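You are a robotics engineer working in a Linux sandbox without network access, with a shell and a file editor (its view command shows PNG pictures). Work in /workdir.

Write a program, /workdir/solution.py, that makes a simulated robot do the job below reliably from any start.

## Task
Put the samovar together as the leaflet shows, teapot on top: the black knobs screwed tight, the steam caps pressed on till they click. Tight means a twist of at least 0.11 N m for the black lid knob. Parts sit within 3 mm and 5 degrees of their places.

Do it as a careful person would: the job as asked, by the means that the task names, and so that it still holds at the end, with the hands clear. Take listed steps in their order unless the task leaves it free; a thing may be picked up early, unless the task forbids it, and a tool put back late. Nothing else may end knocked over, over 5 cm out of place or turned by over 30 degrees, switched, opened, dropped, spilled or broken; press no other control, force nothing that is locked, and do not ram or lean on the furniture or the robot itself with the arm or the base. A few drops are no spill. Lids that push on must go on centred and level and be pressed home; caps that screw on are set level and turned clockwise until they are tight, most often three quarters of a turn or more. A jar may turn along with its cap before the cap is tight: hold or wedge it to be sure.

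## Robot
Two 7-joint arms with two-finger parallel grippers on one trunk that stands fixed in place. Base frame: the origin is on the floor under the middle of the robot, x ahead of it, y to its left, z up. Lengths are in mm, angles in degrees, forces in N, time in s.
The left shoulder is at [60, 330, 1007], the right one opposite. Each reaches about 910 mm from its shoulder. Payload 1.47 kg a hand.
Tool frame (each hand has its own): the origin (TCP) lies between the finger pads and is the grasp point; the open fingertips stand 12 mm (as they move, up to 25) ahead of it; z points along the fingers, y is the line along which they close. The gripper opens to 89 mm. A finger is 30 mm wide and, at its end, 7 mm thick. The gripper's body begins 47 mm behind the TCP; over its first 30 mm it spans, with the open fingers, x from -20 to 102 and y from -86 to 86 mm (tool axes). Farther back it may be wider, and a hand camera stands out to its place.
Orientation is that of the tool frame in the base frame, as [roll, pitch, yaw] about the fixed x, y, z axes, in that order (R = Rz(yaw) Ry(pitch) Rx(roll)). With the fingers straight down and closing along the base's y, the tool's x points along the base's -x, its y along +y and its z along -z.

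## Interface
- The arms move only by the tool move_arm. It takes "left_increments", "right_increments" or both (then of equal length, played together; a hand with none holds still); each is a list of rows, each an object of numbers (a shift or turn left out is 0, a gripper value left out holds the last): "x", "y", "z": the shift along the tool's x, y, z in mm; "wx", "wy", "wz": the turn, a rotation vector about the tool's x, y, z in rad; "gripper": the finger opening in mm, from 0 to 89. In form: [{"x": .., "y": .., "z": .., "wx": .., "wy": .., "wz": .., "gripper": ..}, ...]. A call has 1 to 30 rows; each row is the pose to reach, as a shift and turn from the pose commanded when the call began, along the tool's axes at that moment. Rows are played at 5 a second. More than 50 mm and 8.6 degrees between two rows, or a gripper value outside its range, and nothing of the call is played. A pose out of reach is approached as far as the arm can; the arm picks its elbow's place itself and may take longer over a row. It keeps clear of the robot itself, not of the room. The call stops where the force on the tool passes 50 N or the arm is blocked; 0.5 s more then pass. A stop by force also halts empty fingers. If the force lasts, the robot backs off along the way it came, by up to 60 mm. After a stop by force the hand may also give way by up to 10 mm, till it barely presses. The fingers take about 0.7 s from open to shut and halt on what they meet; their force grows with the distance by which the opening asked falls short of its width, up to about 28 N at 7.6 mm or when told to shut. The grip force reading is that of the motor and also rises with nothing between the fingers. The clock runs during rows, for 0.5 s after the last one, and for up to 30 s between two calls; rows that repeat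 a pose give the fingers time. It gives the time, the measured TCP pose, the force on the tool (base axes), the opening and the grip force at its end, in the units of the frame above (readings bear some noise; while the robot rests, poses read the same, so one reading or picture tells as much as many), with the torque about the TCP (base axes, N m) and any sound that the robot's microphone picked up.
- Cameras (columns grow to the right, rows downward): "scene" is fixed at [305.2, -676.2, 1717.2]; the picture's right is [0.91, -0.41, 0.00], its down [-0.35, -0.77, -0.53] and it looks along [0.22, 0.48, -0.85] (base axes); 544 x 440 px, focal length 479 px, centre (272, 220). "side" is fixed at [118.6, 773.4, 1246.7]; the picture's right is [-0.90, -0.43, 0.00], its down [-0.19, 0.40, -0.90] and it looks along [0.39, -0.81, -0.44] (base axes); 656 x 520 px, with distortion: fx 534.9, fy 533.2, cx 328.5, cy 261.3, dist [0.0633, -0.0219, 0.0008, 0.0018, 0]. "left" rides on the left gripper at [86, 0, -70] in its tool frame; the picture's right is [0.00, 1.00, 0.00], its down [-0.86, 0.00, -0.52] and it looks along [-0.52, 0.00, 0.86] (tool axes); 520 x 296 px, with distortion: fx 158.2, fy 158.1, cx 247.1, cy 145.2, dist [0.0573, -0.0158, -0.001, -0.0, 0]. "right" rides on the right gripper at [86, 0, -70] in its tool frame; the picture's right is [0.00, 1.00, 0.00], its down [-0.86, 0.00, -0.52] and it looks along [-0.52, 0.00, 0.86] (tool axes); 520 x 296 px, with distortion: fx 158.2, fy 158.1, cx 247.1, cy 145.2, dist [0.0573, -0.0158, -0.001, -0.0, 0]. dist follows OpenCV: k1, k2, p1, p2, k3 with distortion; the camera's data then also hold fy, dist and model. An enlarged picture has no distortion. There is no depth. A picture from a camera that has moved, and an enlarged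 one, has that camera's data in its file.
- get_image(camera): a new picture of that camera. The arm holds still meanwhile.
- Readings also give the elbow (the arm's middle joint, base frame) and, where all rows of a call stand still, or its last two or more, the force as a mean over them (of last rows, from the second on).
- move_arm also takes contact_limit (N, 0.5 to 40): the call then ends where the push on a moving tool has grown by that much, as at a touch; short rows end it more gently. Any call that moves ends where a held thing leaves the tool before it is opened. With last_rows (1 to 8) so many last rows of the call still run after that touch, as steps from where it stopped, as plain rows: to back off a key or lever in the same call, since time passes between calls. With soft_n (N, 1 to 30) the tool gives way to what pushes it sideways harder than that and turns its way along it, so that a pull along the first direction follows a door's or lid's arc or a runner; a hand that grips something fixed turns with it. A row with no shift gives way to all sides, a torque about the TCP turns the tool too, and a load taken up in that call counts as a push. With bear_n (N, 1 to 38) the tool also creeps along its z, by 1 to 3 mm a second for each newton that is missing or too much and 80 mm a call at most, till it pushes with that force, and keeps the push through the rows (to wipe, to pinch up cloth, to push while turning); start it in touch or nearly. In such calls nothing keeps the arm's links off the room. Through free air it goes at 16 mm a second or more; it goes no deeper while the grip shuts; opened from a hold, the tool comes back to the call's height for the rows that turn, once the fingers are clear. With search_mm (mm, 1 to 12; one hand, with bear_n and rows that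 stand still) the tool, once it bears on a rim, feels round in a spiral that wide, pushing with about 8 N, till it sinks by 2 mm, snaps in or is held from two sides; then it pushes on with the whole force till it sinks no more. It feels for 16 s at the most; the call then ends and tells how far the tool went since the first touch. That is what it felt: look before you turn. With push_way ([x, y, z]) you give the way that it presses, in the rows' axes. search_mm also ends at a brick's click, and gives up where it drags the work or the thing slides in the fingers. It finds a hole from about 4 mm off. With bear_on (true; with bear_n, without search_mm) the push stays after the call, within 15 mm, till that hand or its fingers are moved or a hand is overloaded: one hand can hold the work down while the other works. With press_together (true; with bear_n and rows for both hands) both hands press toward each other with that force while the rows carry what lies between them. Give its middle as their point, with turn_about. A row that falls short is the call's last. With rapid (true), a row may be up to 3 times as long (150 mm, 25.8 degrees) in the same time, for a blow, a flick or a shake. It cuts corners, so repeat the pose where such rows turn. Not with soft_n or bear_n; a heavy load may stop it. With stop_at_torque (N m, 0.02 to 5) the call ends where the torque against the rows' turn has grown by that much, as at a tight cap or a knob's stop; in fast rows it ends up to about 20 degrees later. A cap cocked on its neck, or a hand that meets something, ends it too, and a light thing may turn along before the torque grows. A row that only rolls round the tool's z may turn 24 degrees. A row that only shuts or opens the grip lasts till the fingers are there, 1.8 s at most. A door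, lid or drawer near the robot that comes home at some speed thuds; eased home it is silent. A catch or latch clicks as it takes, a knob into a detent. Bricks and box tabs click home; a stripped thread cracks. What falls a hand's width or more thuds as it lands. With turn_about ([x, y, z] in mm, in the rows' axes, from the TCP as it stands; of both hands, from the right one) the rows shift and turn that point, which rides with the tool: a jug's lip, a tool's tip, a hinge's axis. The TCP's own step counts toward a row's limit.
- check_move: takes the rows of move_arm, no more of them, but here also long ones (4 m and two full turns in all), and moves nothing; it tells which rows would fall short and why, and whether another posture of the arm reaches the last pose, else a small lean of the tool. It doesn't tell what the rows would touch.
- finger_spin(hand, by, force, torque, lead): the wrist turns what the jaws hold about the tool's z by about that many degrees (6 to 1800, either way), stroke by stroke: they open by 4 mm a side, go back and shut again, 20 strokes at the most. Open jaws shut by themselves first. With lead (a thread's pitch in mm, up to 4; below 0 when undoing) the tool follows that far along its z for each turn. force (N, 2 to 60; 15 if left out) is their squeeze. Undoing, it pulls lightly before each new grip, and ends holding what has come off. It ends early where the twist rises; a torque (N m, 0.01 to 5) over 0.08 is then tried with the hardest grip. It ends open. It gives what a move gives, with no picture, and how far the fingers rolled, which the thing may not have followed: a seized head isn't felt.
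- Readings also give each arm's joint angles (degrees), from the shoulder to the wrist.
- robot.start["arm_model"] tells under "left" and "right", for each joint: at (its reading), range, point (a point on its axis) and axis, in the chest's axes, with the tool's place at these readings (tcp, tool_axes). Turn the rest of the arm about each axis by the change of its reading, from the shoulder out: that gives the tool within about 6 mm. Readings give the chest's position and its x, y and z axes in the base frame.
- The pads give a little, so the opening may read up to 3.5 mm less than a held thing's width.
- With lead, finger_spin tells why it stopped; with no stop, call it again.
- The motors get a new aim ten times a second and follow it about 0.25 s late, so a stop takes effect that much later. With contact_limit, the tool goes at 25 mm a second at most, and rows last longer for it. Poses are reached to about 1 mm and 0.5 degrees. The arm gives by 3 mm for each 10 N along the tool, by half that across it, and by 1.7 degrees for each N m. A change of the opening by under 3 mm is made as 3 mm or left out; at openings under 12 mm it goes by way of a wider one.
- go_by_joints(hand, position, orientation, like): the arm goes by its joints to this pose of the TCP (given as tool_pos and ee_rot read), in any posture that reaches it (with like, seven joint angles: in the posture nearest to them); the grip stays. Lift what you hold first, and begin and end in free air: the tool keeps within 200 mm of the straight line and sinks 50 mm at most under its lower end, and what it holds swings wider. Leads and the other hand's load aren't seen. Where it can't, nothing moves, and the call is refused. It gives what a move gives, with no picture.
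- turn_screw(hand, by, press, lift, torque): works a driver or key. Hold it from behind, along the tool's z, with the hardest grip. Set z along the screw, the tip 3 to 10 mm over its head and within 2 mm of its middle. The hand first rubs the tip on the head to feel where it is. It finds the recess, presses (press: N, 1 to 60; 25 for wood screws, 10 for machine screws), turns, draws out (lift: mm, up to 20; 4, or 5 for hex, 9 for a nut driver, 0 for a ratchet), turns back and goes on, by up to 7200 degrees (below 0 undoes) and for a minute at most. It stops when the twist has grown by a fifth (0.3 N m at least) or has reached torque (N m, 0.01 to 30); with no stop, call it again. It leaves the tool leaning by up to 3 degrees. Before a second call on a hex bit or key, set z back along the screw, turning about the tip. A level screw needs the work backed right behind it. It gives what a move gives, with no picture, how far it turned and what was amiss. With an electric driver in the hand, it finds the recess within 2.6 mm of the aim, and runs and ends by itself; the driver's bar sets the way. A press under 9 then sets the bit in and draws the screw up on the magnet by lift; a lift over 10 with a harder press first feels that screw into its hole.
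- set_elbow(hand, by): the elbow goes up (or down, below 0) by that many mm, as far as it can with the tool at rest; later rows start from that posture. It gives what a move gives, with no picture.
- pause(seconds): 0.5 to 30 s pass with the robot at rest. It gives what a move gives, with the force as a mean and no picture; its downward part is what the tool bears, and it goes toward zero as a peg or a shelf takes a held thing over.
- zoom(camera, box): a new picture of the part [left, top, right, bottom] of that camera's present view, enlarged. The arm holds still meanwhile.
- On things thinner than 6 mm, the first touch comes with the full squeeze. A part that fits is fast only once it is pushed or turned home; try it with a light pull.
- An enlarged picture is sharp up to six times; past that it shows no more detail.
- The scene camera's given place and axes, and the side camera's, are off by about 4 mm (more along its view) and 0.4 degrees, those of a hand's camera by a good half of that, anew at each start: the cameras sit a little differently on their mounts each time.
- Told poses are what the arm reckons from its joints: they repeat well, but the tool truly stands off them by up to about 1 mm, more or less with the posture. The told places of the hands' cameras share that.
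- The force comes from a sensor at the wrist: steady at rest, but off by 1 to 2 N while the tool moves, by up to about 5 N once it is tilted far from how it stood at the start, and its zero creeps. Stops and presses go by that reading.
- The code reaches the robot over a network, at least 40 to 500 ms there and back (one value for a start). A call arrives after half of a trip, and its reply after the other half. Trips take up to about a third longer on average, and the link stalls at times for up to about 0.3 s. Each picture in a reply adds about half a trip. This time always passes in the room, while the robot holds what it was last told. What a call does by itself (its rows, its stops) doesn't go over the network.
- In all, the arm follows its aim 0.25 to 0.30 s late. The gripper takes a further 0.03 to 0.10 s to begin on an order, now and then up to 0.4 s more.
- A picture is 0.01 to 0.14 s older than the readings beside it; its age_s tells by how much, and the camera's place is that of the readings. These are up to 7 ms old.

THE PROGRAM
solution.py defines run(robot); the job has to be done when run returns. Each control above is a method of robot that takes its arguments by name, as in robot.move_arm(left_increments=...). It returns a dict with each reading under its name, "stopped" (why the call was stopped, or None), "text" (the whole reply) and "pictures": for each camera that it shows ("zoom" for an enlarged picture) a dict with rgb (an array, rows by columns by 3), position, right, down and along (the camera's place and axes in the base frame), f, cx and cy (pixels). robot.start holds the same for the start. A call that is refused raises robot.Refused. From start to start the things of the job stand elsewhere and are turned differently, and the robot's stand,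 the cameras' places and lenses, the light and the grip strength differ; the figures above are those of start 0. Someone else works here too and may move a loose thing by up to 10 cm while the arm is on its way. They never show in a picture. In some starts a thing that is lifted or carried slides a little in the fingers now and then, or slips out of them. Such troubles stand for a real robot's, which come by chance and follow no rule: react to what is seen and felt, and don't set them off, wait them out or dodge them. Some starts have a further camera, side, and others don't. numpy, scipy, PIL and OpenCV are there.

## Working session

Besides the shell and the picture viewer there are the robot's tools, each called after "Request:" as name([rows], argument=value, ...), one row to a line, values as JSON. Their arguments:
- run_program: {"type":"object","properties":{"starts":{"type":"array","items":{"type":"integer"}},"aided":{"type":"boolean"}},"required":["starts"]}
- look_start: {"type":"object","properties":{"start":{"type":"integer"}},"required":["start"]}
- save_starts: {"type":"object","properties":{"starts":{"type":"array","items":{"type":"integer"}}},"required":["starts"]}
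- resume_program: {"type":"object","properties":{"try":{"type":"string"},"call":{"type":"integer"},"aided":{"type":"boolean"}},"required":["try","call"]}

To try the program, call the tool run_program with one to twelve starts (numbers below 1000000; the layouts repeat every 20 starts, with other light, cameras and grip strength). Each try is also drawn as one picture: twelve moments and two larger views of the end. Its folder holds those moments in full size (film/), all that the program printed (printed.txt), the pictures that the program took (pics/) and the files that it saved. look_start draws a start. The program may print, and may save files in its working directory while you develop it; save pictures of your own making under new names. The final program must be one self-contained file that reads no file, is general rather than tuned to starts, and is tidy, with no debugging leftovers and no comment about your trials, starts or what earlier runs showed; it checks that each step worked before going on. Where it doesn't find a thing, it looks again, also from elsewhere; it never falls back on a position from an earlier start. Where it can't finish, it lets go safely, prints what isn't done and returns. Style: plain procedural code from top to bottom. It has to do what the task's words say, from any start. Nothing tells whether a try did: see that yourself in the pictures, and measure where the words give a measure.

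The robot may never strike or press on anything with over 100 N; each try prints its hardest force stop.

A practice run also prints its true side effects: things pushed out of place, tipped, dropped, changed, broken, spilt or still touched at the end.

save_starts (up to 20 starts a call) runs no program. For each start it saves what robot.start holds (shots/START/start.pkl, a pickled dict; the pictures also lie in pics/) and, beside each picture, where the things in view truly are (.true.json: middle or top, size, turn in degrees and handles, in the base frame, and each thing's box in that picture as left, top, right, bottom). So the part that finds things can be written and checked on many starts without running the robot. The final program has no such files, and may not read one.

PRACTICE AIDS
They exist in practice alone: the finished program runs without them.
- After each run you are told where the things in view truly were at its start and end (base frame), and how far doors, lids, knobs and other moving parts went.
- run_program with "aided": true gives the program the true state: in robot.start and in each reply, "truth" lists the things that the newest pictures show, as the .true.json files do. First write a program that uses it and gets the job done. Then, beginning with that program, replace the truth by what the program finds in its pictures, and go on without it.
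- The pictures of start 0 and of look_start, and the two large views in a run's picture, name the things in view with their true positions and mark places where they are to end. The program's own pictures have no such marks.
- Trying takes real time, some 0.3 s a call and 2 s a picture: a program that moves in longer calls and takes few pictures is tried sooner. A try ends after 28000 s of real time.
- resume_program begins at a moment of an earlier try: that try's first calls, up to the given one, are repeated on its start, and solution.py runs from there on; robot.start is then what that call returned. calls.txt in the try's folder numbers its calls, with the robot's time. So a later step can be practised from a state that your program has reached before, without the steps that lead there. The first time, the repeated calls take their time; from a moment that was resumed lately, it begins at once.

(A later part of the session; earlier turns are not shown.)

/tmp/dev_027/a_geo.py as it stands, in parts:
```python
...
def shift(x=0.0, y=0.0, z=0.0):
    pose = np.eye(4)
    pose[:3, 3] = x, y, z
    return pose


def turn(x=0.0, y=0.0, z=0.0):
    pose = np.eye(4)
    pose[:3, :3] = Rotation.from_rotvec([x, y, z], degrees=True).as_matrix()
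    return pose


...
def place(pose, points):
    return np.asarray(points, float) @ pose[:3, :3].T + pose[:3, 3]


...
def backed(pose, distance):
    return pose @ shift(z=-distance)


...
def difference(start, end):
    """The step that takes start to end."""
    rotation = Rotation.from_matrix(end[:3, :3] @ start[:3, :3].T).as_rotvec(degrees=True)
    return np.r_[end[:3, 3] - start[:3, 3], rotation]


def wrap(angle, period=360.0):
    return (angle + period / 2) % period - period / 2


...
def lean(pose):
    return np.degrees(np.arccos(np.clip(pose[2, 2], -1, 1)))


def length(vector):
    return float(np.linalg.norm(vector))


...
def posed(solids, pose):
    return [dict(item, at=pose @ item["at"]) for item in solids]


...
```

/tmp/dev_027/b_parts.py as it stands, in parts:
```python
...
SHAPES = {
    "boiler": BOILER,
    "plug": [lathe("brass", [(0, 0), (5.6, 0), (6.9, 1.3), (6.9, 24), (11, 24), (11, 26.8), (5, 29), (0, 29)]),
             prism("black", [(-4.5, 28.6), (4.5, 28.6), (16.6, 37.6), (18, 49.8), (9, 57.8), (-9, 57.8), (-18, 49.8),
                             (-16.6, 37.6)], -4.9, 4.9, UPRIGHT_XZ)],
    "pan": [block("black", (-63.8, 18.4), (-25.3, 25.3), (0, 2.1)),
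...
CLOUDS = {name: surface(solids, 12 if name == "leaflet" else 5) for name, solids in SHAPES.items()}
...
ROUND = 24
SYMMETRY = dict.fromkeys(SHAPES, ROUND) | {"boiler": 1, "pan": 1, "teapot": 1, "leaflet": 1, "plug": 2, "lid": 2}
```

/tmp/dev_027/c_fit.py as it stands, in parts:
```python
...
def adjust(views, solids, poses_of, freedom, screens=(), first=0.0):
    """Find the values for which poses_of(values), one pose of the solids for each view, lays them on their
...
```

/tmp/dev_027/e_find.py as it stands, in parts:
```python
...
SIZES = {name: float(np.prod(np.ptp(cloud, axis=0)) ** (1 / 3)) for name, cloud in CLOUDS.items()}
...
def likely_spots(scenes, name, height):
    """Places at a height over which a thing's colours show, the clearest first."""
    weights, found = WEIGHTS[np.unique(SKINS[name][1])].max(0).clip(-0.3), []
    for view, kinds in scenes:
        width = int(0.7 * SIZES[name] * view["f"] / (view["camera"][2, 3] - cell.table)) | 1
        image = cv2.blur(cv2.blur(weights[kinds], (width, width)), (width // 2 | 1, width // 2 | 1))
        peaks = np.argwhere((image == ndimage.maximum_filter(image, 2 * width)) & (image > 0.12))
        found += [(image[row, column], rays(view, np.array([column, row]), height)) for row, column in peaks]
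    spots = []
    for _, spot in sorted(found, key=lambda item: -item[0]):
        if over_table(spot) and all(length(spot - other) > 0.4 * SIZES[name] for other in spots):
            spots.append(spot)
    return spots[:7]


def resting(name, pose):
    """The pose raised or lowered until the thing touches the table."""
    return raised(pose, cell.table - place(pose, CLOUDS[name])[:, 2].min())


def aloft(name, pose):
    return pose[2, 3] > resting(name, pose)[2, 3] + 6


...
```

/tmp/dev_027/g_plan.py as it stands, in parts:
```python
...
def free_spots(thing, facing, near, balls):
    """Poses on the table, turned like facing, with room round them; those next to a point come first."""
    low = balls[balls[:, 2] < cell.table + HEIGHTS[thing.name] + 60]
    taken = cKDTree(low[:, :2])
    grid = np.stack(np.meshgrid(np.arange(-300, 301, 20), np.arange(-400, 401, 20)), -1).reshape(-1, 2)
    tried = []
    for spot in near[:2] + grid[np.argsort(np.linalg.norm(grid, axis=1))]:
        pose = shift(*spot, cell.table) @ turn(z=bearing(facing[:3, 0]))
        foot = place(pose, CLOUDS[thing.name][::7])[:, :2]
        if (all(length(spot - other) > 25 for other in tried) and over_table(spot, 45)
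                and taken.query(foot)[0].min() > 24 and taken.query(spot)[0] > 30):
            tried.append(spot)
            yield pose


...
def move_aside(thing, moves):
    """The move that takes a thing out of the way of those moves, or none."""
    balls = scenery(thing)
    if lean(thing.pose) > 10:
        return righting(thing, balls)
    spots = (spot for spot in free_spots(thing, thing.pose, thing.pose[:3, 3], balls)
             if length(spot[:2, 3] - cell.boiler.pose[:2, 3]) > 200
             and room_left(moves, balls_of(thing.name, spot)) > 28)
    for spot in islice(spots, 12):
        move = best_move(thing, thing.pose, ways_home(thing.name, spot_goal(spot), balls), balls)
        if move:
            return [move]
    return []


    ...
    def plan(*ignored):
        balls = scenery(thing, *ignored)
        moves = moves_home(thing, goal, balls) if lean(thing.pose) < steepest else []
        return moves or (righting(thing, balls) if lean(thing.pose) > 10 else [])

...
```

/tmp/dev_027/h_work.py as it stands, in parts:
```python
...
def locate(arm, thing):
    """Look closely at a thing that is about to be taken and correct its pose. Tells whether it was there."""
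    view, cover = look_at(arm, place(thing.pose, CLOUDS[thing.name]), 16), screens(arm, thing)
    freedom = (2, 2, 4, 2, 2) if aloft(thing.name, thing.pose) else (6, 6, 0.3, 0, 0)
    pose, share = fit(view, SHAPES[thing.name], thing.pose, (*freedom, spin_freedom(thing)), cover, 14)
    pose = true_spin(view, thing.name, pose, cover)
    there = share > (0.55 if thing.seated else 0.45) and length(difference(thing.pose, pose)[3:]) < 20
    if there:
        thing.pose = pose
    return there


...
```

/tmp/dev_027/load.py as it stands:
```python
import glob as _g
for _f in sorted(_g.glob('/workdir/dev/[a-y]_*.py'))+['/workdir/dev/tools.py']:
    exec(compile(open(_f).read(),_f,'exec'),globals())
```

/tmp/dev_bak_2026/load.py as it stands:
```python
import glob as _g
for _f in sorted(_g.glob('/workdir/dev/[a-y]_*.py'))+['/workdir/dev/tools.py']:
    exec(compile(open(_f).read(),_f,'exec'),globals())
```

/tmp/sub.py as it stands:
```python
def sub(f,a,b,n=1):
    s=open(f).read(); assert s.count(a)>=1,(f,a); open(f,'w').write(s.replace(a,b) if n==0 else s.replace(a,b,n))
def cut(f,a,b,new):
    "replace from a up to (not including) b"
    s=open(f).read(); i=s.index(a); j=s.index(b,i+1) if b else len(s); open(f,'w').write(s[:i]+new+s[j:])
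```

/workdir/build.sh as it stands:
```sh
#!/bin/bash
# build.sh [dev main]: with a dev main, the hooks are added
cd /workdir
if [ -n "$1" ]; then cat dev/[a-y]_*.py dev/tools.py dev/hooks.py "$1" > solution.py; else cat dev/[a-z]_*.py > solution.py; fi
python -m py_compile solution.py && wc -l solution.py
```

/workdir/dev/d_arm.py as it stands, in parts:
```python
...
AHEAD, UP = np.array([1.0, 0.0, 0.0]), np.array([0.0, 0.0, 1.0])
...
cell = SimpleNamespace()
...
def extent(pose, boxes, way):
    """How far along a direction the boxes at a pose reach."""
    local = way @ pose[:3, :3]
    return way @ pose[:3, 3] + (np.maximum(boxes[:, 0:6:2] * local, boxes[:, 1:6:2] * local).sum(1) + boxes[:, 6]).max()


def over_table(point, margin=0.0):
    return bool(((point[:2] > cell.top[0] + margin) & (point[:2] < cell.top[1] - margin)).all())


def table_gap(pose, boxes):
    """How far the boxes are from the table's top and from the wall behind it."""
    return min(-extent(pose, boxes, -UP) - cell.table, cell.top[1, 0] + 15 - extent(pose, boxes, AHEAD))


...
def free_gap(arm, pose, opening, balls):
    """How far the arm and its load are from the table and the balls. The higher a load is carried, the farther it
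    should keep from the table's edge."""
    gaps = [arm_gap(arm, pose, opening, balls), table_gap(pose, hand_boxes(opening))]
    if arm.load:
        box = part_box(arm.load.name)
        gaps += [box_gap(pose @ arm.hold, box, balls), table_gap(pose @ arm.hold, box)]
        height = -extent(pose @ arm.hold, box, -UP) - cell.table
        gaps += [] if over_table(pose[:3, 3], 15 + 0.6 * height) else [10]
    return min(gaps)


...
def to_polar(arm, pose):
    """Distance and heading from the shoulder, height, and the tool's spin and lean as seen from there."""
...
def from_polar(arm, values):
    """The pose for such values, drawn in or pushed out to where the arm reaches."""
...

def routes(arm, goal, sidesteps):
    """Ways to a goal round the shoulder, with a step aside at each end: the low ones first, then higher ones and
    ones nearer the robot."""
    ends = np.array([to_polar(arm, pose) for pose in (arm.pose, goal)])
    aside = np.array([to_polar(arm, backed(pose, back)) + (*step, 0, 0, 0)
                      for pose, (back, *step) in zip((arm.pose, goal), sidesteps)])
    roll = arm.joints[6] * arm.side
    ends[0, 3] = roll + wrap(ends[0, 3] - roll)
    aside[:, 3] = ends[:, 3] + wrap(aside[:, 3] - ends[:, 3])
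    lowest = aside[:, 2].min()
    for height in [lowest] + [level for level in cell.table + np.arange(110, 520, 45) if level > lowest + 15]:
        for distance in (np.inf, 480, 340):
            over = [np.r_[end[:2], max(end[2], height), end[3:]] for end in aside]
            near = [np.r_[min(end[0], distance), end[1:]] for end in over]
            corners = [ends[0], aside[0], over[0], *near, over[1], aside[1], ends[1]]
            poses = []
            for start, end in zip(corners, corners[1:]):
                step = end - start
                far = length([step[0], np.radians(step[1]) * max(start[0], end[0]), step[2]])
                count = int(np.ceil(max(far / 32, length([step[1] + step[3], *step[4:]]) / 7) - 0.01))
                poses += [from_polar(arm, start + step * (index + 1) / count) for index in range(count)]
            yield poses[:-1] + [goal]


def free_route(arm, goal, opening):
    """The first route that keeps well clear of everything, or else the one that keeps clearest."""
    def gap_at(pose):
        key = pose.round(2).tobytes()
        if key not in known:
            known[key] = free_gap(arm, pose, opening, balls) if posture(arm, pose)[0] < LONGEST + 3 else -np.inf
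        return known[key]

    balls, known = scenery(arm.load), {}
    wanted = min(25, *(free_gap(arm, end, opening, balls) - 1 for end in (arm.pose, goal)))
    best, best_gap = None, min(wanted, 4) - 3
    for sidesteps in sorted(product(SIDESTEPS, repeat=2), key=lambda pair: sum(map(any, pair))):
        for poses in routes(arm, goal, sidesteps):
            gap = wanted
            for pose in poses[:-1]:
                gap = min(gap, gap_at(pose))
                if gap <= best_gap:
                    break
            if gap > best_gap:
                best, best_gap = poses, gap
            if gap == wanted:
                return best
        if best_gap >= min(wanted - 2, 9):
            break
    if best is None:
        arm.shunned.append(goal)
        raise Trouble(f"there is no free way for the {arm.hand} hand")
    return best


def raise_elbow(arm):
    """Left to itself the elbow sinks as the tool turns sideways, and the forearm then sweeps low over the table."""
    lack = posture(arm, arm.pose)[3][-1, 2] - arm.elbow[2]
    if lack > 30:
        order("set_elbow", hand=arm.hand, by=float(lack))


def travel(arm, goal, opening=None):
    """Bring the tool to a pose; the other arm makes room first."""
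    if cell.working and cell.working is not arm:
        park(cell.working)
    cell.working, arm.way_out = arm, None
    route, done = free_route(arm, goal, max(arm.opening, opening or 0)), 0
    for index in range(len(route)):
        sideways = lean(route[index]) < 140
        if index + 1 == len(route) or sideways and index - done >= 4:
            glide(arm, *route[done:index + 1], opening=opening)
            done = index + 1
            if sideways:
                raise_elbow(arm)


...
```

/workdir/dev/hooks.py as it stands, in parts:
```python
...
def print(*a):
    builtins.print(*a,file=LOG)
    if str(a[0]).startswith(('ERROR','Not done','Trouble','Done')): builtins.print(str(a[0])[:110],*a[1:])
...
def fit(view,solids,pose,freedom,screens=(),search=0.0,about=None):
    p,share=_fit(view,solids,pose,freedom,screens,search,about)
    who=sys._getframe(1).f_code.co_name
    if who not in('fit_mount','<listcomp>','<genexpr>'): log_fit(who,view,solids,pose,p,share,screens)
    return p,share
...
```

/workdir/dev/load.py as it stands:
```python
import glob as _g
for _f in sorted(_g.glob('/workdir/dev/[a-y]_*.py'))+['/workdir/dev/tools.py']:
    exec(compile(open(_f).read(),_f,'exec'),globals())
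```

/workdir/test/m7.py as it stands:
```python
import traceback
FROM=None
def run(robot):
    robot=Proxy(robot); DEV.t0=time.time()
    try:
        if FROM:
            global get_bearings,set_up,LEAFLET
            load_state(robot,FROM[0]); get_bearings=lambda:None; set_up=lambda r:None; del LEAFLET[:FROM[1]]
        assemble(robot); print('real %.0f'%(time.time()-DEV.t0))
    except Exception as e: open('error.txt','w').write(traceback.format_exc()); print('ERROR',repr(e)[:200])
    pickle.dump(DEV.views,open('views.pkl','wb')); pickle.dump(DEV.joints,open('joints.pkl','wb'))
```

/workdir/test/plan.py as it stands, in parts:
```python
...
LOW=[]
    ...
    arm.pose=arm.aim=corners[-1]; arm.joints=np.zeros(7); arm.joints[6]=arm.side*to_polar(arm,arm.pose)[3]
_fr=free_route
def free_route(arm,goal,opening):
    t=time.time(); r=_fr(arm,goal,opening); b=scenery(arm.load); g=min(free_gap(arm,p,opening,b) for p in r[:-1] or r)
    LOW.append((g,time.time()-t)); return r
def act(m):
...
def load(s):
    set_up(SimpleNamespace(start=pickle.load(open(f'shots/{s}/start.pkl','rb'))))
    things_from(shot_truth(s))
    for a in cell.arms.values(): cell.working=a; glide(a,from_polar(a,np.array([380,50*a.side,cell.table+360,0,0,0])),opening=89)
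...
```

View /workdir/pics/m.png

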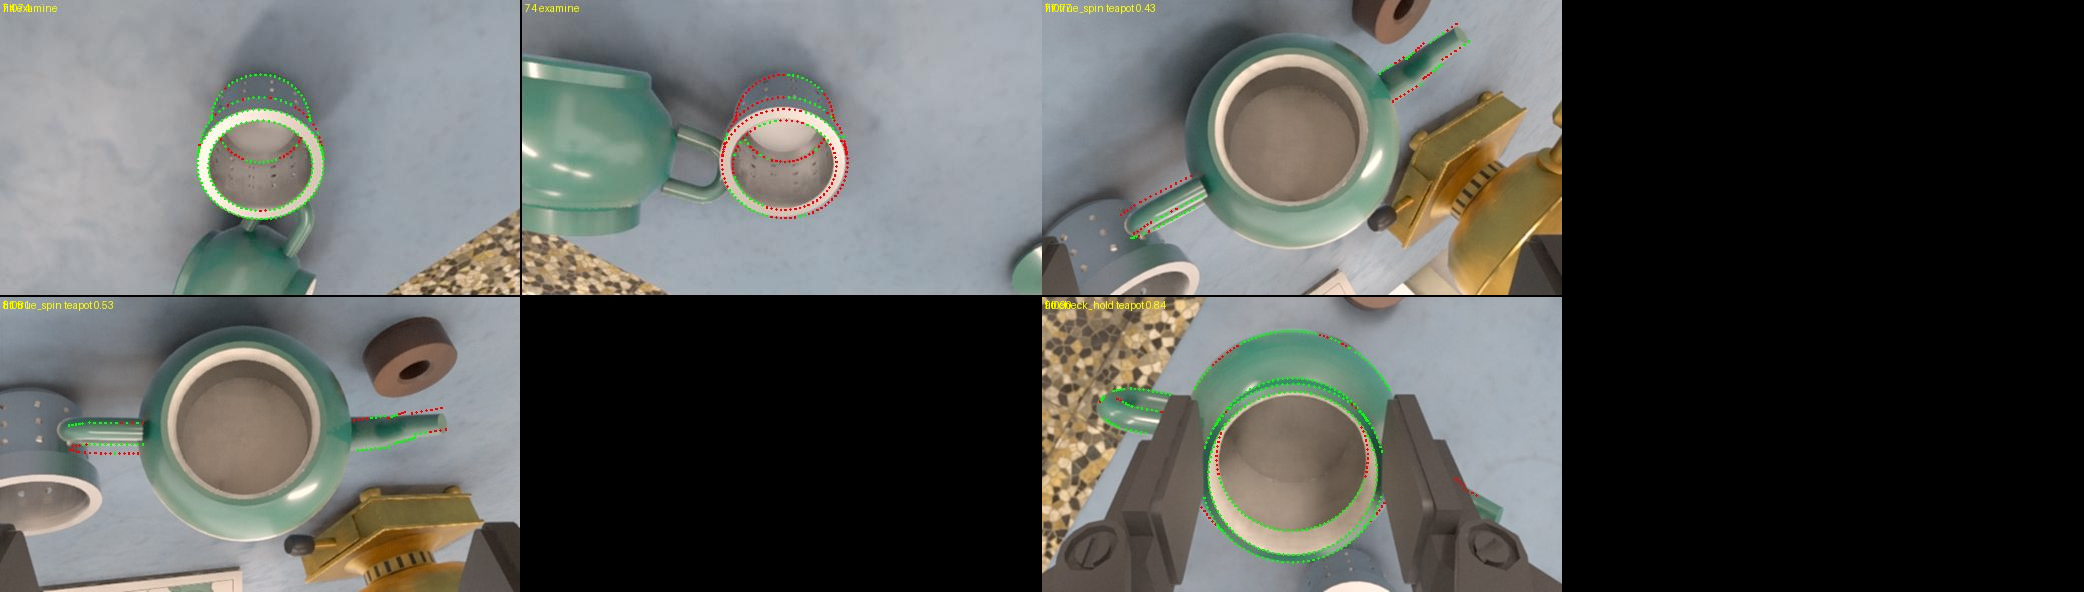

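```bash
cd /workdir && cat > test/lying.py <<'E'
exec(open('dev/load.py').read())
def unstrip(v): v=dict(v); v['arm']=SimpleNamespace(tint=v['tint'],hand=v['hand name']); return v
def lay2(views,name,pose,slack,known,tilt,spin,times):
    for _ in range(times):
        middle = place(pose, CLOUDS[name].mean(0))
        cover = [item for thing in known for item in posed(SHAPES[thing.name], thing.pose)]
        freedom = (slack, slack, 6, tilt, 0 if SYMMETRY[name]==ROUND else spin)
        level = np.cross(UP, pose[:3, 2]) / max(length(pose[:2, 2]), 1e-6)
        def varied(values):
            return resting(name, shift(*middle + (*values[:2], 0)) @ turn(z=values[2]) @ turn(*level * values[3]) @ shift(*-middle) @ pose @ turn(z=values[4]))
        values, share = adjust(views, SHAPES[name], lambda values: [varied(values)] * len(views), freedom, cover)
        pose=varied(values)
    return pose,share
for f in sys.argv[1:]:
    V=pickle.load(open(f+'/views.pkl','rb')); cell.table=[v for v in V if v[1]=='mount'][-1][5][2,3]
    for n,who,name,views,pose,known,top in V:
        if who=='examine' and pose is not None and 10<lean(pose)<170:
            views=[unstrip(v) for v in views]; K=[SimpleNamespace(name=a,pose=b) for a,b in known]
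            out=[]
            for t,s,k in((3,0,1),(3,0,3),(5,6,1),(5,6,3)):
                p,sh=lay2(views,name,pose,SIZES[name]/8,K,t,s,k); out.append('%.2f L%.0f d%.1f r%.0f'%(sh,lean(p),length(difference(pose,p)[:3]),length(difference(pose,p)[3:])))
            print(f[5:],n,name,'L%.0f'%lean(pose),' | '.join(out))
        if who=='locate' and 10<lean(pose)<170 and name!='':
            out=[]
            for fr in((6,6,.3,0,0,4),(6,6,2,4,4,4),(6,6,3,6,6,6)):
                p,sh=fit(unstrip(views),SHAPES[name],pose,fr,views['hand'],14); 
                p2,sh2=fit(unstrip(views),SHAPES[name],p,fr,views['hand'],0); d=difference(pose,p2)
                out.append('%.2f>%.2f L%.0f d%.1f dz%.1f r%.0f'%(sh,sh2,lean(p2),length(d[:2]),p2[2,3]-resting(name,p2)[2,3],length(d[3:])))
            print(f[5:],n,'   locate',name,'L%.0f'%lean(pose),' | '.join(out))
E
OMP_NUM_THREADS=1 python test/lying.py runs/027_start80 runs/026_start79 runs/025_start77 runs/022_start58 runs/022_start60 runs/020_start47 2>&1 | cut -c1-200 | head -50
```

```text
027_start80 73 teapot L67 0.49 L67 d0.0 r0 | 0.49 L67 d0.0 r0 | 0.51 L67 d0.4 r2 | 0.51 L67 d0.4 r2
027_start80 76    locate teapot L67 0.37>0.39 L67 d8.9 dz-0.2 r3 | 0.64>0.65 L68 d1.1 dz-2.7 r1 | 0.61>0.61 L66 d2.4 dz-3.9 r2
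027_start80 78 teapot L70 0.47 L70 d0.2 r0 | 0.48 L70 d0.2 r0 | 0.51 L70 d0.2 r1 | 0.52 L70 d0.1 r2
027_start80 80    locate teapot L70 0.45>0.57 L70 d4.4 dz-0.9 r2 | 0.66>0.65 L68 d4.1 dz-2.9 r3 | 0.65>0.65 L68 d4.1 dz-2.9 r3
026_start79 28 basket L88 0.92 L88 d0.0 r0 | 0.92 L88 d0.0 r0 | 0.92 L88 d0.0 r0 | 0.92 L88 d0.0 r0
026_start79 30    locate basket L88 0.93>0.92 L88 d0.4 dz-0.2 r0 | 0.92>0.92 L89 d0.5 dz-1.1 r0 | 0.92>0.92 L89 d0.5 dz-1.1 r0
026_start79 43 basket L88 0.84 L88 d0.0 r0 | 0.84 L88 d0.0 r0 | 0.84 L88 d0.0 r0 | 0.84 L88 d0.0 r0
026_start79 44    locate basket L88 0.93>0.93 L88 d0.3 dz-0.1 r0 | 0.92>0.92 L88 d0.2 dz-0.0 r0 | 0.92>0.92 L88 d0.2 dz-0.0 r0
026_start79 59    locate lid L46 0.54>0.56 L46 d2.8 dz170.4 r1 | 0.82>0.82 L48 d1.5 dz170.7 r3 | 0.82>0.82 L48 d1.5 dz170.7 r3
025_start77 7 plug L100 0.73 L100 d0.0 r0 | 0.73 L100 d0.0 r0 | 0.74 L100 d0.1 r1 | 0.74 L99 d0.1 r1
025_start77 12    locate plug L100 0.64>0.64 L100 d0.5 dz0.1 r0 | 0.66>0.65 L99 d0.3 dz-0.3 r5 | 0.65>0.65 L99 d0.3 dz-0.3 r5
025_start77 25 plug L100 0.71 L100 d0.0 r0 | 0.71 L100 d0.0 r0 | 0.73 L100 d0.1 r2 | 0.73 L100 d0.1 r2
025_start77 26    locate plug L100 0.74>0.74 L100 d1.5 dz-0.3 r1 | 0.74>0.75 L100 d1.9 dz-0.6 r1 | 0.75>0.76 L100 d1.9 dz-0.6 r1
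025_start77 37 plug L100 0.73 L100 d0.0 r0 | 0.73 L100 d0.0 r0 | 0.74 L100 d0.0 r1 | 0.74 L99 d0.2 r4
025_start77 39    locate plug L100 0.67>0.67 L100 d0.1 dz-0.1 r0 | 0.65>0.64 L99 d0.5 dz-0.9 r1 | 0.65>0.64 L99 d0.5 dz-0.9 r1
025_start77 52 plug L100 0.72 L100 d0.0 r0 | 0.72 L100 d0.0 r0 | 0.73 L100 d0.0 r0 | 0.73 L100 d0.0 r1
025_start77 53    locate plug L100 0.66>0.70 L100 d1.7 dz-0.4 r0 | 0.73>0.72 L100 d3.1 dz-1.2 r1 | 0.73>0.72 L100 d3.1 dz-1.2 r1
022_start58 29 tube L90 0.45 L90 d0.2 r0 | 0.45 L90 d0.2 r0 | 0.46 L90 d0.2 r0 | 0.45 L90 d0.2 r0
022_start58 31    locate tube L90 0.69>0.69 L90 d0.9 dz-0.3 r0 | 0.67>0.67 L90 d1.1 dz-0.3 r0 | 0.67>0.67 L90 d1.1 dz-0.3 r0
022_start58 75 knob L73 0.82 L73 d0.0 r0 | 0.82 L73 d0.0 r0 | 0.82 L73 d0.0 r0 | 0.82 L73 d0.0 r0
022_start58 76    locate knob L73 0.77>0.78 L73 d0.2 dz-0.2 r0 | 0.79>0.79 L73 d0.7 dz-0.7 r0 | 0.79>0.79 L73 d0.7 dz-0.7 r0
022_start58 103 crown L72 0.83 L72 d0.0 r0 | 0.83 L72 d0.0 r0 | 0.82 L72 d0.0 r0 | 0.82 L72 d0.0 r0
022_start58 105    locate crown L72 0.83>0.83 L72 d0.2 dz-0.1 r0 | 0.83>0.83 L72 d0.2 dz-0.1 r0 | 0.83>0.83 L72 d0.2 dz-0.1 r0
022_start58 117    locate crown L72 0.82>0.82 L72 d4.2 dz-0.1 r2 | 0.83>0.83 L72 d4.2 dz-0.1 r2 | 0.83>0.83 L72 d4.2 dz-0.1 r2
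022_start58 120 crown L72 0.84 L72 d0.0 r0 | 0.84 L72 d0.0 r0 | 0.84 L72 d0.0 r0 | 0.84 L72 d0.0 r0
022_start58 121    locate crown L72 0.85>0.85 L72 d0.3 dz-0.2 r0 | 0.85>0.85 L72 d0.3 dz-0.2 r0 | 0.85>0.85 L72 d0.3 dz-0.2 r0
022_start58 124 crown L72 0.82 L72 d0.0 r0 | 0.82 L72 d0.0 r0 | 0.82 L72 d0.0 r0 | 0.82 L72 d0.0 r0
022_start58 125    locate crown L72 0.86>0.86 L72 d0.4 dz-0.2 r0 | 0.86>0.86 L72 d0.4 dz-0.2 r0 | 0.86>0.86 L72 d0.4 dz-0.2 r0
022_start58 128 crown L72 0.83 L72 d0.0 r0 | 0.83 L72 d0.0 r0 | 0.83 L72 d0.0 r0 | 0.83 L72 d0.0 r0
022_start58 129    locate crown L72 0.87>0.87 L72 d0.1 dz-0.2 r0 | 0.87>0.87 L72 d0.1 dz-0.3 r0 | 0.87>0.87 L72 d0.1 dz-0.3 r0
022_start58 132 crown L72 0.75 L72 d0.0 r0 | 0.75 L72 d0.0 r0 | 0.75 L72 d0.0 r0 | 0.75 L72 d0.0 r0
022_start58 133    locate crown L72 0.86>0.86 L72 d0.3 dz-0.2 r0 | 0.86>0.86 L72 d0.2 dz-0.3 r0 | 0.86>0.86 L72 d0.2 dz-0.3 r0
022_start58 136 crown L72 0.84 L72 d0.0 r0 | 0.84 L72 d0.0 r0 | 0.84 L72 d0.0 r0 | 0.84 L72 d0.0 r0
022_start58 137    locate crown L72 0.89>0.89 L72 d0.4 dz-0.2 r0 | 0.89>0.89 L72 d0.4 dz-0.1 r0 | 0.89>0.89 L72 d0.4 dz-0.1 r0
022_start58 139 crown L72 0.82 L72 d0.0 r0 | 0.82 L72 d0.0 r0 | 0.82 L72 d0.0 r0 | 0.82 L72 d0.0 r0
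022_start58 141    locate crown L72 0.87>0.87 L72 d0.4 dz-0.3 r0 | 0.87>0.87 L72 d0.4 dz-0.3 r0 | 0.87>0.87 L72 d0.4 dz-0.3 r0
022_start58 144 crown L72 0.82 L72 d0.0 r0 | 0.82 L72 d0.0 r0 | 0.82 L72 d0.0 r0 | 0.82 L72 d0.0 r0
022_start58 145    locate crown L72 0.89>0.89 L72 d0.5 dz0.0 r0 | 0.89>0.89 L72 d0.5 dz-0.1 r0 | 0.89>0.89 L72 d0.5 dz-0.1 r0
022_start58 148 crown L72 0.84 L72 d0.0 r0 | 0.84 L72 d0.0 r0 | 0.84 L72 d0.0 r0 | 0.84 L72 d0.0 r0
022_start58 149    locate crown L72 0.87>0.87 L72 d0.2 dz-0.2 r0 | 0.87>0.87 L72 d0.2 dz-0.2 r0 | 0.87>0.87 L72 d0.2 dz-0.2 r0
022_start58 152 crown L72 0.82 L71 d0.9 r1 | 0.82 L71 d0.9 r1 | 0.82 L72 d0.8 r1 | 0.82 L72 d0.8 r1
022_start58 153    locate crown L72 0.79>0.79 L72 d0.9 dz-0.1 r1 | 0.88>0.88 L71 d1.0 dz-0.9 r1 | 0.88>0.88 L71 d1.0 dz-0.9 r1
022_start58 156 crown L72 0.81 L72 d0.0 r0 | 0.81 L72 d0.0 r0 | 0.81 L72 d0.0 r0 | 0.81 L72 d0.0 r0
022_start58 157    locate crown L72 0.86>0.86 L72 d0.1 dz-0.1 r0 | 0.86>0.86 L72 d0.1 dz-0.1 r0 | 0.86>0.86 L72 d0.1 dz-0.1 r0
022_start58 160 crown L72 0.85 L72 d0.0 r0 | 0.85 L72 d0.0 r0 | 0.85 L72 d0.0 r0 | 0.85 L72 d0.0 r0
022_start58 161    locate crown L72 0.89>0.89 L72 d0.3 dz-0.3 r0 | 0.89>0.89 L72 d0.3 dz-0.3 r0 | 0.89>0.89 L72 d0.3 dz-0.3 r0
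022_start58 164 crown L71 0.81 L71 d0.0 r0 | 0.81 L71 d0.0 r0 | 0.81 L71 d0.0 r0 | 0.81 L71 d0.0 r0
022_start58 165    locate crown L71 0.80>0.81 L71 d0.4 dz-0.4 r0 | 0.85>0.85 L72 d0.4 dz-0.2 r1 | 0.85>0.85 L72 d0.3 dz-0.2 r1
022_start58 168 crown L72 0.75 L72 d0.0 r0 | 0.75 L72 d0.0 r0 | 0.75 L72 d0.0 r0 | 0.75 L72 d0.0 r0
022_start58 169    locate crown L72 0.74>0.80 L72 d0.9 dz-0.9 r0 | 0.88>0.88 L72 d0.9 dz-1.2 r1 | 0.88>0.88 L72 d0.9 dz-1.2 r1
```

```bash
cd /workdir && cat test/right.py; cat test/m9.py | head -30
```

```text
"""right.py part... : random fallen poses; plan righting offline"""
__name__='x'
exec(open('test/plan.py').read())
for name in sys.argv[1:]:
    R=rests(name); print(name,'rests',[int(lean(r)) for r in R],'tip',tipping_angle(name),flush=True)
    for ri,rest in enumerate(R[1:]):
        if lean(rest)>140 and not os.environ.get('ALL'): continue
        out=[]; t0=time.time()
        for k in range(int(os.environ.get('K',8))):
            rng=np.random.default_rng(k+17*ri); load(int(rng.integers(20)))
            c=[t for t in cell.things if t.name==name]
            if not c: continue
            th=c[0]
            for task in LEAFLET:
                if task.name==name: break
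                c=[t for t in cell.things if t.name==task.name and not t.fitted]
                o=c[0] if c else SimpleNamespace(name=task.name,missing=False,seated=False)
                o.pose=goal_of(task).pose; o.fitted=True
                if not c: cell.things.append(o)
            home=th.pose[:3,3]
            while True:
                spot=cell.boiler.pose[:3,3]+rng.uniform(0.2,1)*(home-cell.boiler.pose[:3,3])+np.r_[rng.normal(0,70,2),0]
                p=resting(name,shift(*spot)@turn(z=rng.uniform(0,360))@rest@shift(*-CLOUDS[name].mean(0)))
                if cKDTree(scenery(th)[:,:3]).query(place(p,CLOUDS[name]))[0].min()>5 and over_table(spot,30) and (spot[0]<cell.boiler.pose[0,3]+90 or spot[1]>cell.boiler.pose[1,3]-60): break
            th.pose=p; n=0; s=''
            try:
                while lean(th.pose)>10 and n<4:
                    m=next_move(th,goal_of(task)); act(m); n+=1
                    if m.thing is not th: s+='a'; continue
                    L=lean(m.end); s+='%d,'%L
                    if os.environ.get('V'): print('     ',m.arm.hand,desc(m.start),desc(m.end),desc(m.start@m.grip.pose),bearing(m.end[:3,2])-bearing(m.end[:3,3]-m.arm.shoulder))
                    best=R[0] if L<tipping_angle(name) else min(R[1:],key=lambda r:abs(lean(r)-L))
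                    th.pose=resting(name,shift(*m.end[:3,3])@turn(z=bearing(m.end[:3,2]))@best) if lean(best)>5 else resting(name,shift(*m.end[:3,3]))
                out.append(s[:-1] if lean(th.pose)<10 else s+'LOOP')
            except Trouble as e: out.append(s+('ROUTE' if 'way' in str(e) else 'NONE')+'(%d,%d)'%tuple(p[:2,3]-cell.boiler.pose[:2,3]))
        print('  ',int(lean(rest)),' '.join(out),'%.0fs'%(time.time()-t0),flush=True)
# drop test: lets some parts go in mid-carry, to exercise the recovery
import traceback
_sh=slide_home
def slide_home(arm,goal,seat):
    if DEV.drops.get(goal.name):
        DEV.drops[goal.name]-=1
        route=free_route(arm,peeking(goal,drawn_out(goal,seat,goal.entry+15)@inverse(arm.hold)),arm.opening)
        ok=[i for i,p in enumerate(route) if length((p@arm.hold)[:2,3]-cell.boiler.pose[:2,3])>125] or [0]
        k=ok[int(DEV.rng.uniform(.3,1)*len(ok))]; arm.way_out=None
        if k>1: glide(arm,*route[:k-1])
        tip=lambda p: p@turn(y=DEV.tip)
        DEV.tip=DEV.rng.choice([-16,16]) if strain(arm,route[k]@turn(y=16))+strain(arm,route[k]@turn(y=-16))<60 and route[k][2,3]>cell.table+HEIGHTS[goal.name]+50 else 0
        glide(arm,tip(route[k])); print('  DROP',goal.name,desc(arm.pose@arm.hold))
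        arm.load.missing,arm.load=True,None
        fingers(arm,89); fingers(arm,0)
        raise Trouble('test drop')
    return _sh(arm,goal,seat)
def run(robot):
    robot=Proxy(robot); DEV.t0=time.time()
    DEV.rng=np.random.default_rng(int(robot.start['pictures']['left']['rgb'].sum()))
    names=['plug','tube','basket','knob','cap','crown','strainer','teapot lid','teapot','lid','pan']
    DEV.drops={str(n):1 for n in DEV.rng.choice(names,5,replace=False,p=np.array([3,2,2,3,3,3,3,3,2,1,1])/26)}; print('drops',DEV.drops)
    try:
        assemble(robot); print('real %.0f'%(time.time()-DEV.t0))
    except Exception as e: open('error.txt','w').write(traceback.format_exc()); print('ERROR',repr(e)[:200])
    pickle.dump(DEV.views,open('views.pkl','wb')); pickle.dump(DEV.joints,open('joints.pkl','wb'))
```

```bash
cd /workdir && cat > /tmp/e.py <<'E'
exec(open('/tmp/sub.py').read())
f='dev/d_arm.py'
cut(f,'def over_table(','def table_gap(','''def from_edge(point):
    """How far inside the table's outline a point is."""
    return np.minimum(point[:2] - cell.top[0], cell.top[1] - point[:2]).min()


''')
sub(f,'''        height = -extent(pose @ arm.hold, box, -UP) - cell.table
        gaps += [] if over_table(pose[:3, 3], 15 + 0.6 * height) else [10]
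''','''        lack = 15 + 0.6 * (-extent(pose @ arm.hold, box, -UP) - cell.table) - from_edge(pose[:3, 3])
        gaps += [10 - min(lack / 150, 1)] if lack > 0 else []
''')
sub(f,'''def routes(arm, goal, sidesteps):''','''def late_rise(start, end, distance):
    """Two corners that keep a load low until it is within a distance of the end."""
    far = length([end[0] - start[0], np.radians(end[1] - start[1]) * end[0]])
    foot = end + (start - end) * distance / max(far, distance)
    return [np.r_[foot[:2], height, foot[3:]] for height in (start[2], end[2])]


def routes(arm, goal, sidesteps):''')
sub(f,'''        for distance in (np.inf, 480, 340):
            over = [np.r_[end[:2], max(end[2], height), end[3:]] for end in aside]
            near = [np.r_[min(end[0], distance), end[1:]] for end in over]
            corners = [ends[0], aside[0], over[0], *near, over[1], aside[1], ends[1]]
''','''        over = [np.r_[end[:2], max(end[2], height), end[3:]] for end in aside]
        rising = arm.load and over[1][2] > over[0][2] + 50
        for distance, late in product((np.inf, 480, 340), (180, 130, 0) if rising else (0,)):
            near = [np.r_[min(end[0], distance), end[1:]] for end in over]
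            rise = late_rise(*near, late) if late else []
            corners = [ends[0], aside[0], over[0], near[0], *rise, near[1], over[1], aside[1], ends[1]]
''')
sub('dev/g_plan.py','over_table(spot, 45)','from_edge(spot) > 45')
sub('dev/e_find.py','if over_table(spot) and','if from_edge(spot) > 0 and')
sub('dev/h_work.py','''    freedom = (2, 2, 4, 2, 2) if aloft(thing.name, thing.pose) else (6, 6, 0.3, 0, 0)
''','''    lying = lean(thing.pose) > 10
    freedom = (3, 3, 4, 3, 3) if aloft(thing.name, thing.pose) else (6, 6, 1.5, 4, 4) if lying else (6, 6, 0.3, 0, 0)
''')
open('dev/tools.py','a').write('\ndef over_table(p,m=0): return from_edge(p)>m\n')
# free spots for a part that is moved aside
sub('dev/g_plan.py','''             if length(spot[:2, 3] - cell.boiler.pose[:2, 3]) > 200
             and room_left''','''             if length(spot[:2, 3] - cell.boiler.pose[:2, 3]) > 200 and spot[0, 3] < cell.boiler.pose[0, 3] + 60
             and from_edge(spot[:3, 3]) > 80 and room_left''')
E
python /tmp/e.py; grep -n "over_table" dev/[a-y]_*.py; sed -i 's/^def travel(/def travel(/' dev/d_arm.py; cat >> test/plan.py <<'E'
E
python - <<'E'
s=open('/workdir/test/plan.py').read()
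s=s.replace("_fr=free_route\n","def raise_elbow(arm): pass\nHIGH=[]\n_fr=free_route\n")
s=s.replace("    LOW.append((g,time.time()-t)); return r","    if arm.load and os.environ.get('V'): print('   ',arm.load.name,len(r),'gap %.0f'%g,' '.join('%d/%d'%(place(p@arm.hold,CLOUDS[arm.load.name])[:,2].min()-cell.table,from_edge(p[:3,3])) for p in r[::2]))\n    LOW.append((g,time.time()-t)); return r")
open('/workdir/test/plan.py','w').write(s)
E
./build.sh test/m7.py; export OMP_NUM_THREADS=1; (V=1 timeout 560 python test/plan.py 5 16 > /tmp/p1.txt 2>&1 & timeout 560 python test/plan.py 10 11 12 13  > /tmp/p2.txt 2>&1; wait); cat /tmp/p1.txt /tmp/p2.txt | cut -c1-200
```

```text
2418 solution.py
    plug 22 gap 15 45/86 45/95 45/104 91/104 114/109 114/119 114/127 114/136 114/144 114/151 114/158
    strainer 4 gap 30 45/198 45/168
    pan 4 gap 21 36/278 20/274
    tube 21 gap 30 72/253 128/253 184/253 240/253 240/286 239/290 239/287 239/290 240/286 240/269 190/269
    basket 34 gap 15 44/85 44/100 44/114 44/127 44/138 43/149 43/158 44/165 105/165 167/165 229/165 229/171 229/175 229/177 229/177 230/199 230/244
    lid 31 gap 26 74/232 134/230 193/220 253/203 253/212 253/222 253/229 253/227 253/224 253/221 253/217 253/213 253/209 253/203 253/198 242/195
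    knob 14 gap 10 69/89 118/89 130/100 155/137 179/170 204/199 204/246
    knob 28 gap 10 74/152 133/152 191/152 250/152 250/183 250/212 250/237 250/257 250/273 250/284 250/288 250/286 250/277 227/270
    cap 26 gap 9 75/38 136/38 197/38 258/38 258/78 258/117 258/153 258/188 258/221 258/251 258/279 258/281 230/270
    cap 37 gap 10 44/40 44/58 44/75 44/92 43/108 43/122 43/134 43/145 43/154 75/158 138/158 201/158 201/164 201/168 201/169 201/169 202/166 202/182 202/220
    crown 27 gap 15 45/91 45/149 45/208 45/265 45/260 45/247 101/247 157/247 213/247 242/238 242/215 242/185 242/190 242/235
    teapot 21 gap 15 44/147 44/167 75/175 138/175 200/175 262/175 262/186 262/190 263/186 263/227 263/268
    strainer 26 gap 15 70/159 95/177 95/211 95/237 95/258 95/273 95/281 156/281 218/281 280/281 311/283 311/281 311/274
    teapot lid 32 gap 10 66/49 65/74 64/99 64/122 63/145 63/166 63/186 127/186 191/186 255/186 318/186 319/203 319/219 319/234 320/248 321/260
5 [545. -10.] strainer:r0->-103,-441 | gap 9 slowest 2s all 40s
    plug 45 gap 26 73/246 129/246 185/246 185/276 185/213 185/212 185/210 185/208 185/205 185/202 185/198 185/194 185/190 185/185 185/180 185/174 185/168 185/162 185/155 185/148 185/140 161/162 114/16
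    pan 20 gap 10 76/256 138/256 169/234 169/203 169/178 169/147 169/111 169/71 138/49 76/49
    pan 22 gap 10 76/50 140/50 170/71 168/111 167/149 169/184 172/214 172/270 120/270 69/270 31/270
    tube 16 gap 30 72/159 128/159 184/159 240/159 240/194 240/226 240/255 215/269
    basket 15 gap 15 75/278 137/278 199/278 229/280 229/286 229/292 229/282 230/269
    lid 26 gap 10 74/128 132/128 191/128 250/128 244/153 240/175 237/193 236/206 236/214 237/217 240/214 244/205 250/190
    knob 38 gap 15 44/171 44/178 43/185 107/185 171/185 203/188 202/196 202/202 202/209 202/216 201/222 201/229 202/235 202/241 202/246 202/252 203/257 203/262 204/267
    knob 21 gap 11 73/101 73/72 92/91 111/109 129/126 148/142 167/156 185/169 204/180 204/225 204/270
    cap 15 gap 15 75/207 137/207 198/207 260/207 260/247 260/283 260/272 202/272
    cap 50 gap 16 75/187 137/187 198/200 260/223 259/226 259/230 259/232 259/236 258/240 258/245 258/249 258/254 258/263 258/272 258/281 258/290 258/287 258/278 258/269 258/260 259/251 259/242 259/232
    crown 19 gap 15 72/242 100/267 100/269 100/277 128/283 185/283 241/283 241/287 241/265 242/238
    teapot 34 gap 14 75/133 136/133 166/142 166/159 165/175 165/191 164/205 164/218 164/230 164/240 196/245 260/245 260/253 261/259 261/264 261/267 262/268
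    strainer 31 gap 15 44/241 44/273 44/289 44/292 43/289 43/287 73/288 132/288 192/288 251/288 310/288 310/290 311/292 311/286 311/277 312/267
    teapot lid 26 gap 15 44/130 44/187 44/246 44/260 44/260 44/266 106/266 167/266 229/266 290/266 321/272 321/287 321/278
16 [595. -60.] pan:r24->-220,-8 | gap 5 slowest 2s all 38s
10 [495. -60.] pan:r-12->20,-168 | gap 10 slowest 3s all 42s
11 [445. -60.] pan:r-12->0,-168 | gap 9 slowest 3s all 43s
12 [445. -10.] pan:r-12->0,-168 | gap 10 slowest 2s all 40s
13 [595.  40.] pan:r12->-120,-428 | gap 10 slowest 2s all 38s
```

```bash
cd /workdir && cat > /tmp/e.py <<'E'
exec(open('/tmp/sub.py').read())
f='dev/d_arm.py'
sub(f,"lack = 15 + 0.6 * (-extent","lack = 0.65 * (-extent")
cut(f,'def routes(','def free_route(','''def routes(arm, goal, sidesteps):
    """Ways to a goal round the shoulder, with a step aside at each end: the low ones first, then higher ones and
    ones nearer the robot."""
    ends = np.array([to_polar(arm, pose) for pose in (arm.pose, goal)])
    aside = np.array([to_polar(arm, backed(pose, back)) + (*step, 0, 0, 0)
                      for pose, (back, *step) in zip((arm.pose, goal), sidesteps)])
    roll = arm.joints[6] * arm.side
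    ends[0, 3] = roll + wrap(ends[0, 3] - roll)
    aside[:, 3] = ends[:, 3] + wrap(aside[:, 3] - ends[:, 3])
    lowest = aside[:, 2].min()
    for height in [lowest] + [level for level in cell.table + np.arange(110, 520, 45) if level > lowest + 15]:
        shapes = [(distance, 0, 0) for distance in (np.inf, 480, 340)]
        if arm.load and aside[1, 2] > height + 30:
            shapes = [*product((np.inf, 480), (180, 130), (0, 30, 65)), shapes[0]]
        for distance, late, above in shapes:
            over = [np.r_[end[:2], max(end[2] + more, height), end[3:]] for end, more in zip(aside, (0, above))]
            near = [np.r_[min(end[0], distance), end[1:]] for end in over]
            rise = late_rise(*near, late) if late else []
            corners = [ends[0], aside[0], over[0], near[0], *rise, near[1], over[1], aside[1], ends[1]]
            poses = []
            for start, end in zip(corners, corners[1:]):
                step = end - start
                far = length([step[0], np.radians(step[1]) * max(start[0], end[0]), step[2]])
                count = int(np.ceil(max(far / 32, length([step[1] + step[3], *step[4:]]) / 7) - 0.01))
                poses += [from_polar(arm, start + step * (index + 1) / count) for index in range(count)]
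            yield poses[:-1] + [goal]


''')
E
python /tmp/e.py; ./build.sh test/m7.py; export OMP_NUM_THREADS=1; (V=1 timeout 560 python test/plan.py 5 16 > /tmp/p1.txt 2>&1 & V=1 timeout 560 python test/plan.py 11 > /tmp/p2.txt 2>&1; wait); cat /tmp/p1.txt /tmp/p2.txt | cut -c1-180
```

```text
2420 solution.py
    plug 22 gap 15 68/81 114/81 114/91 114/101 114/110 114/119 114/128 114/136 114/144 114/151 114/158
    strainer 4 gap 30 45/198 45/168
    pan 4 gap 21 36/278 20/274
    tube 19 gap 29 60/253 60/287 59/290 59/287 123/287 187/287 219/288 219/291 219/278 190/269
    basket 33 gap 15 44/86 44/101 44/116 44/129 44/141 43/151 105/151 167/151 228/151 228/160 229/167 229/172 229/176 229/177 230/177 230/222 230/267
    lid 31 gap 15 72/232 126/232 181/222 208/221 208/231 241/221 241/230 241/228 241/226 241/223 241/219 241/215 241/211 242/206 242/200 242/195
    knob 17 gap 10 69/89 118/89 118/100 147/119 204/119 204/154 204/185 204/222 204/270
    knob 29 gap 15 73/152 131/152 160/169 160/203 160/232 160/255 160/273 160/284 187/287 242/287 269/288 269/285 269/276 247/270 204/270
    cap 32 gap 10 44/50 44/73 44/94 44/114 44/133 107/133 171/133 235/133 266/141 266/157 267/171 267/184 267/215 267/265 267/270 224/270
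    cap 35 gap 17 44/43 44/67 44/90 44/112 43/133 43/153 43/170 43/186 43/199 43/209 106/209 168/209 231/209 231/217 231/221 231/223 232/222 202/220
    crown 27 gap 15 45/91 45/149 45/208 45/265 45/260 45/247 101/247 157/247 213/247 242/238 242/215 242/185 242/190 242/235
    teapot 21 gap 15 44/147 44/167 75/175 138/175 200/175 262/175 262/186 262/190 263/186 263/227 263/268
    strainer 26 gap 15 70/159 95/177 95/211 95/237 95/258 95/273 95/281 156/281 218/281 280/281 311/283 311/281 311/274
    teapot lid 32 gap 10 66/49 65/74 64/99 64/122 63/145 63/166 63/186 127/186 191/186 255/186 318/186 319/203 319/219 319/234 320/248 321/260
5 [545. -10.] strainer:r0->-103,-441 | gap 10 slowest 1s all 38s
    plug 45 gap 26 73/246 129/246 185/246 185/276 185/213 185/212 185/210 185/208 185/205 185/202 185/198 185/194 185/190 185/185 185/180 185/174 185/168 185/162 185/155 185/148 18
    pan 20 gap 10 76/256 138/256 169/234 169/203 169/178 169/147 169/111 169/71 138/49 76/49
    pan 22 gap 10 76/50 140/50 170/71 168/111 167/149 169/184 172/214 172/270 120/270 69/270 31/270
    tube 14 gap 30 44/166 103/166 161/166 219/166 219/204 219/238 220/269
    basket 15 gap 15 75/278 137/278 199/278 229/280 229/286 229/292 229/282 230/269
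    lid 27 gap 10 77/128 141/128 205/128 199/153 195/175 192/192 191/206 191/214 192/217 237/217 260/216 264/210 269/198 242/190
    knob 38 gap 15 44/171 44/178 43/185 107/185 171/185 203/188 202/196 202/202 202/209 202/216 201/222 201/229 202/235 202/241 202/246 202/252 203/257 203/262 204/267
    knob 26 gap 10 69/101 118/101 118/72 118/90 118/108 147/116 204/116 204/133 204/148 204/162 204/175 204/202 204/247
    cap 17 gap 13 44/212 108/212 172/212 235/212 267/232 267/268 267/286 245/272 202/272
    cap 51 gap 13 44/191 44/199 44/207 75/211 139/211 203/213 266/236 266/238 266/243 266/247 265/252 265/257 265/263 265/272 265/280 265/289 265/288 265/278 266/269 266/260 266/25
    crown 19 gap 15 72/242 100/267 100/269 100/277 128/283 185/283 241/283 241/287 241/265 242/238
    teapot 36 gap 17 75/133 136/133 166/142 166/159 165/175 165/191 164/205 164/218 164/230 164/240 196/245 259/245 290/249 290/256 291/262 291/265 292/267 293/268
    strainer 31 gap 15 44/241 44/273 44/289 44/292 43/289 43/287 73/288 132/288 192/288 251/288 310/288 310/290 311/292 311/286 311/277 312/267
    teapot lid 26 gap 15 44/130 44/187 44/246 44/260 44/260 44/266 106/266 167/266 229/266 290/266 321/272 321/287 321/278
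16 [595. -60.] pan:r24->-220,-8 | gap 5 slowest 1s all 34s
    plug 9 gap 15 68/77 114/77 114/103 114/131 114/160
    pan 5 gap 30 44/222 44/246 45/270
    pan 2 gap 29 28/270
    tube 20 gap 27 45/258 45/275 45/287 45/293 103/293 161/293 220/293 220/292 220/284 220/270
    basket 23 gap 15 44/56 44/90 43/122 43/152 105/152 167/152 228/152 228/180 228/206 229/230 229/252 230/271
    lid 27 gap 15 74/126 132/126 161/139 161/171 161/202 160/223 160/237 160/243 161/240 214/240 241/235 241/221 241/199 242/197
    knob 22 gap 15 44/165 44/184 44/200 75/208 139/208 203/208 203/223 203/236 203/248 203/258 204/266
    knob 25 gap 15 73/222 73/229 101/230 157/230 213/230 269/230 269/228 269/221 269/208 269/216 269/252 247/269 204/270
    cap 29 gap 9 71/38 125/38 125/48 124/81 153/97 210/97 267/97 267/132 267/166 267/197 267/226 267/259 267/290 245/272 202/272
    cap 52 gap 17 45/258 44/262 44/266 44/271 44/275 75/277 137/277 200/277 231/280 231/285 231/291 230/289 230/283 230/277 230/271 230/264 230/258 230/251 231/243 231/236 231/229 
    crown 17 gap 15 74/138 104/154 104/188 159/188 214/188 242/211 242/256 242/283 242/235
    teapot 22 gap 15 76/180 138/180 169/197 169/229 169/255 169/274 169/285 231/285 262/287 262/286 262/277
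    strainer 25 gap 15 70/132 95/159 95/217 95/243 95/239 95/243 126/248 188/248 249/248 311/248 311/264 311/287 312/270
    teapot lid 32 gap 15 76/148 139/148 203/148 203/202 203/257 262/257 322/257 351/259 351/266 351/272 350/279 350/286 351/293 351/285 351/278 352/270
11 [445. -60.] pan:r-12->0,-168 | gap 9 slowest 1s all 40s
```

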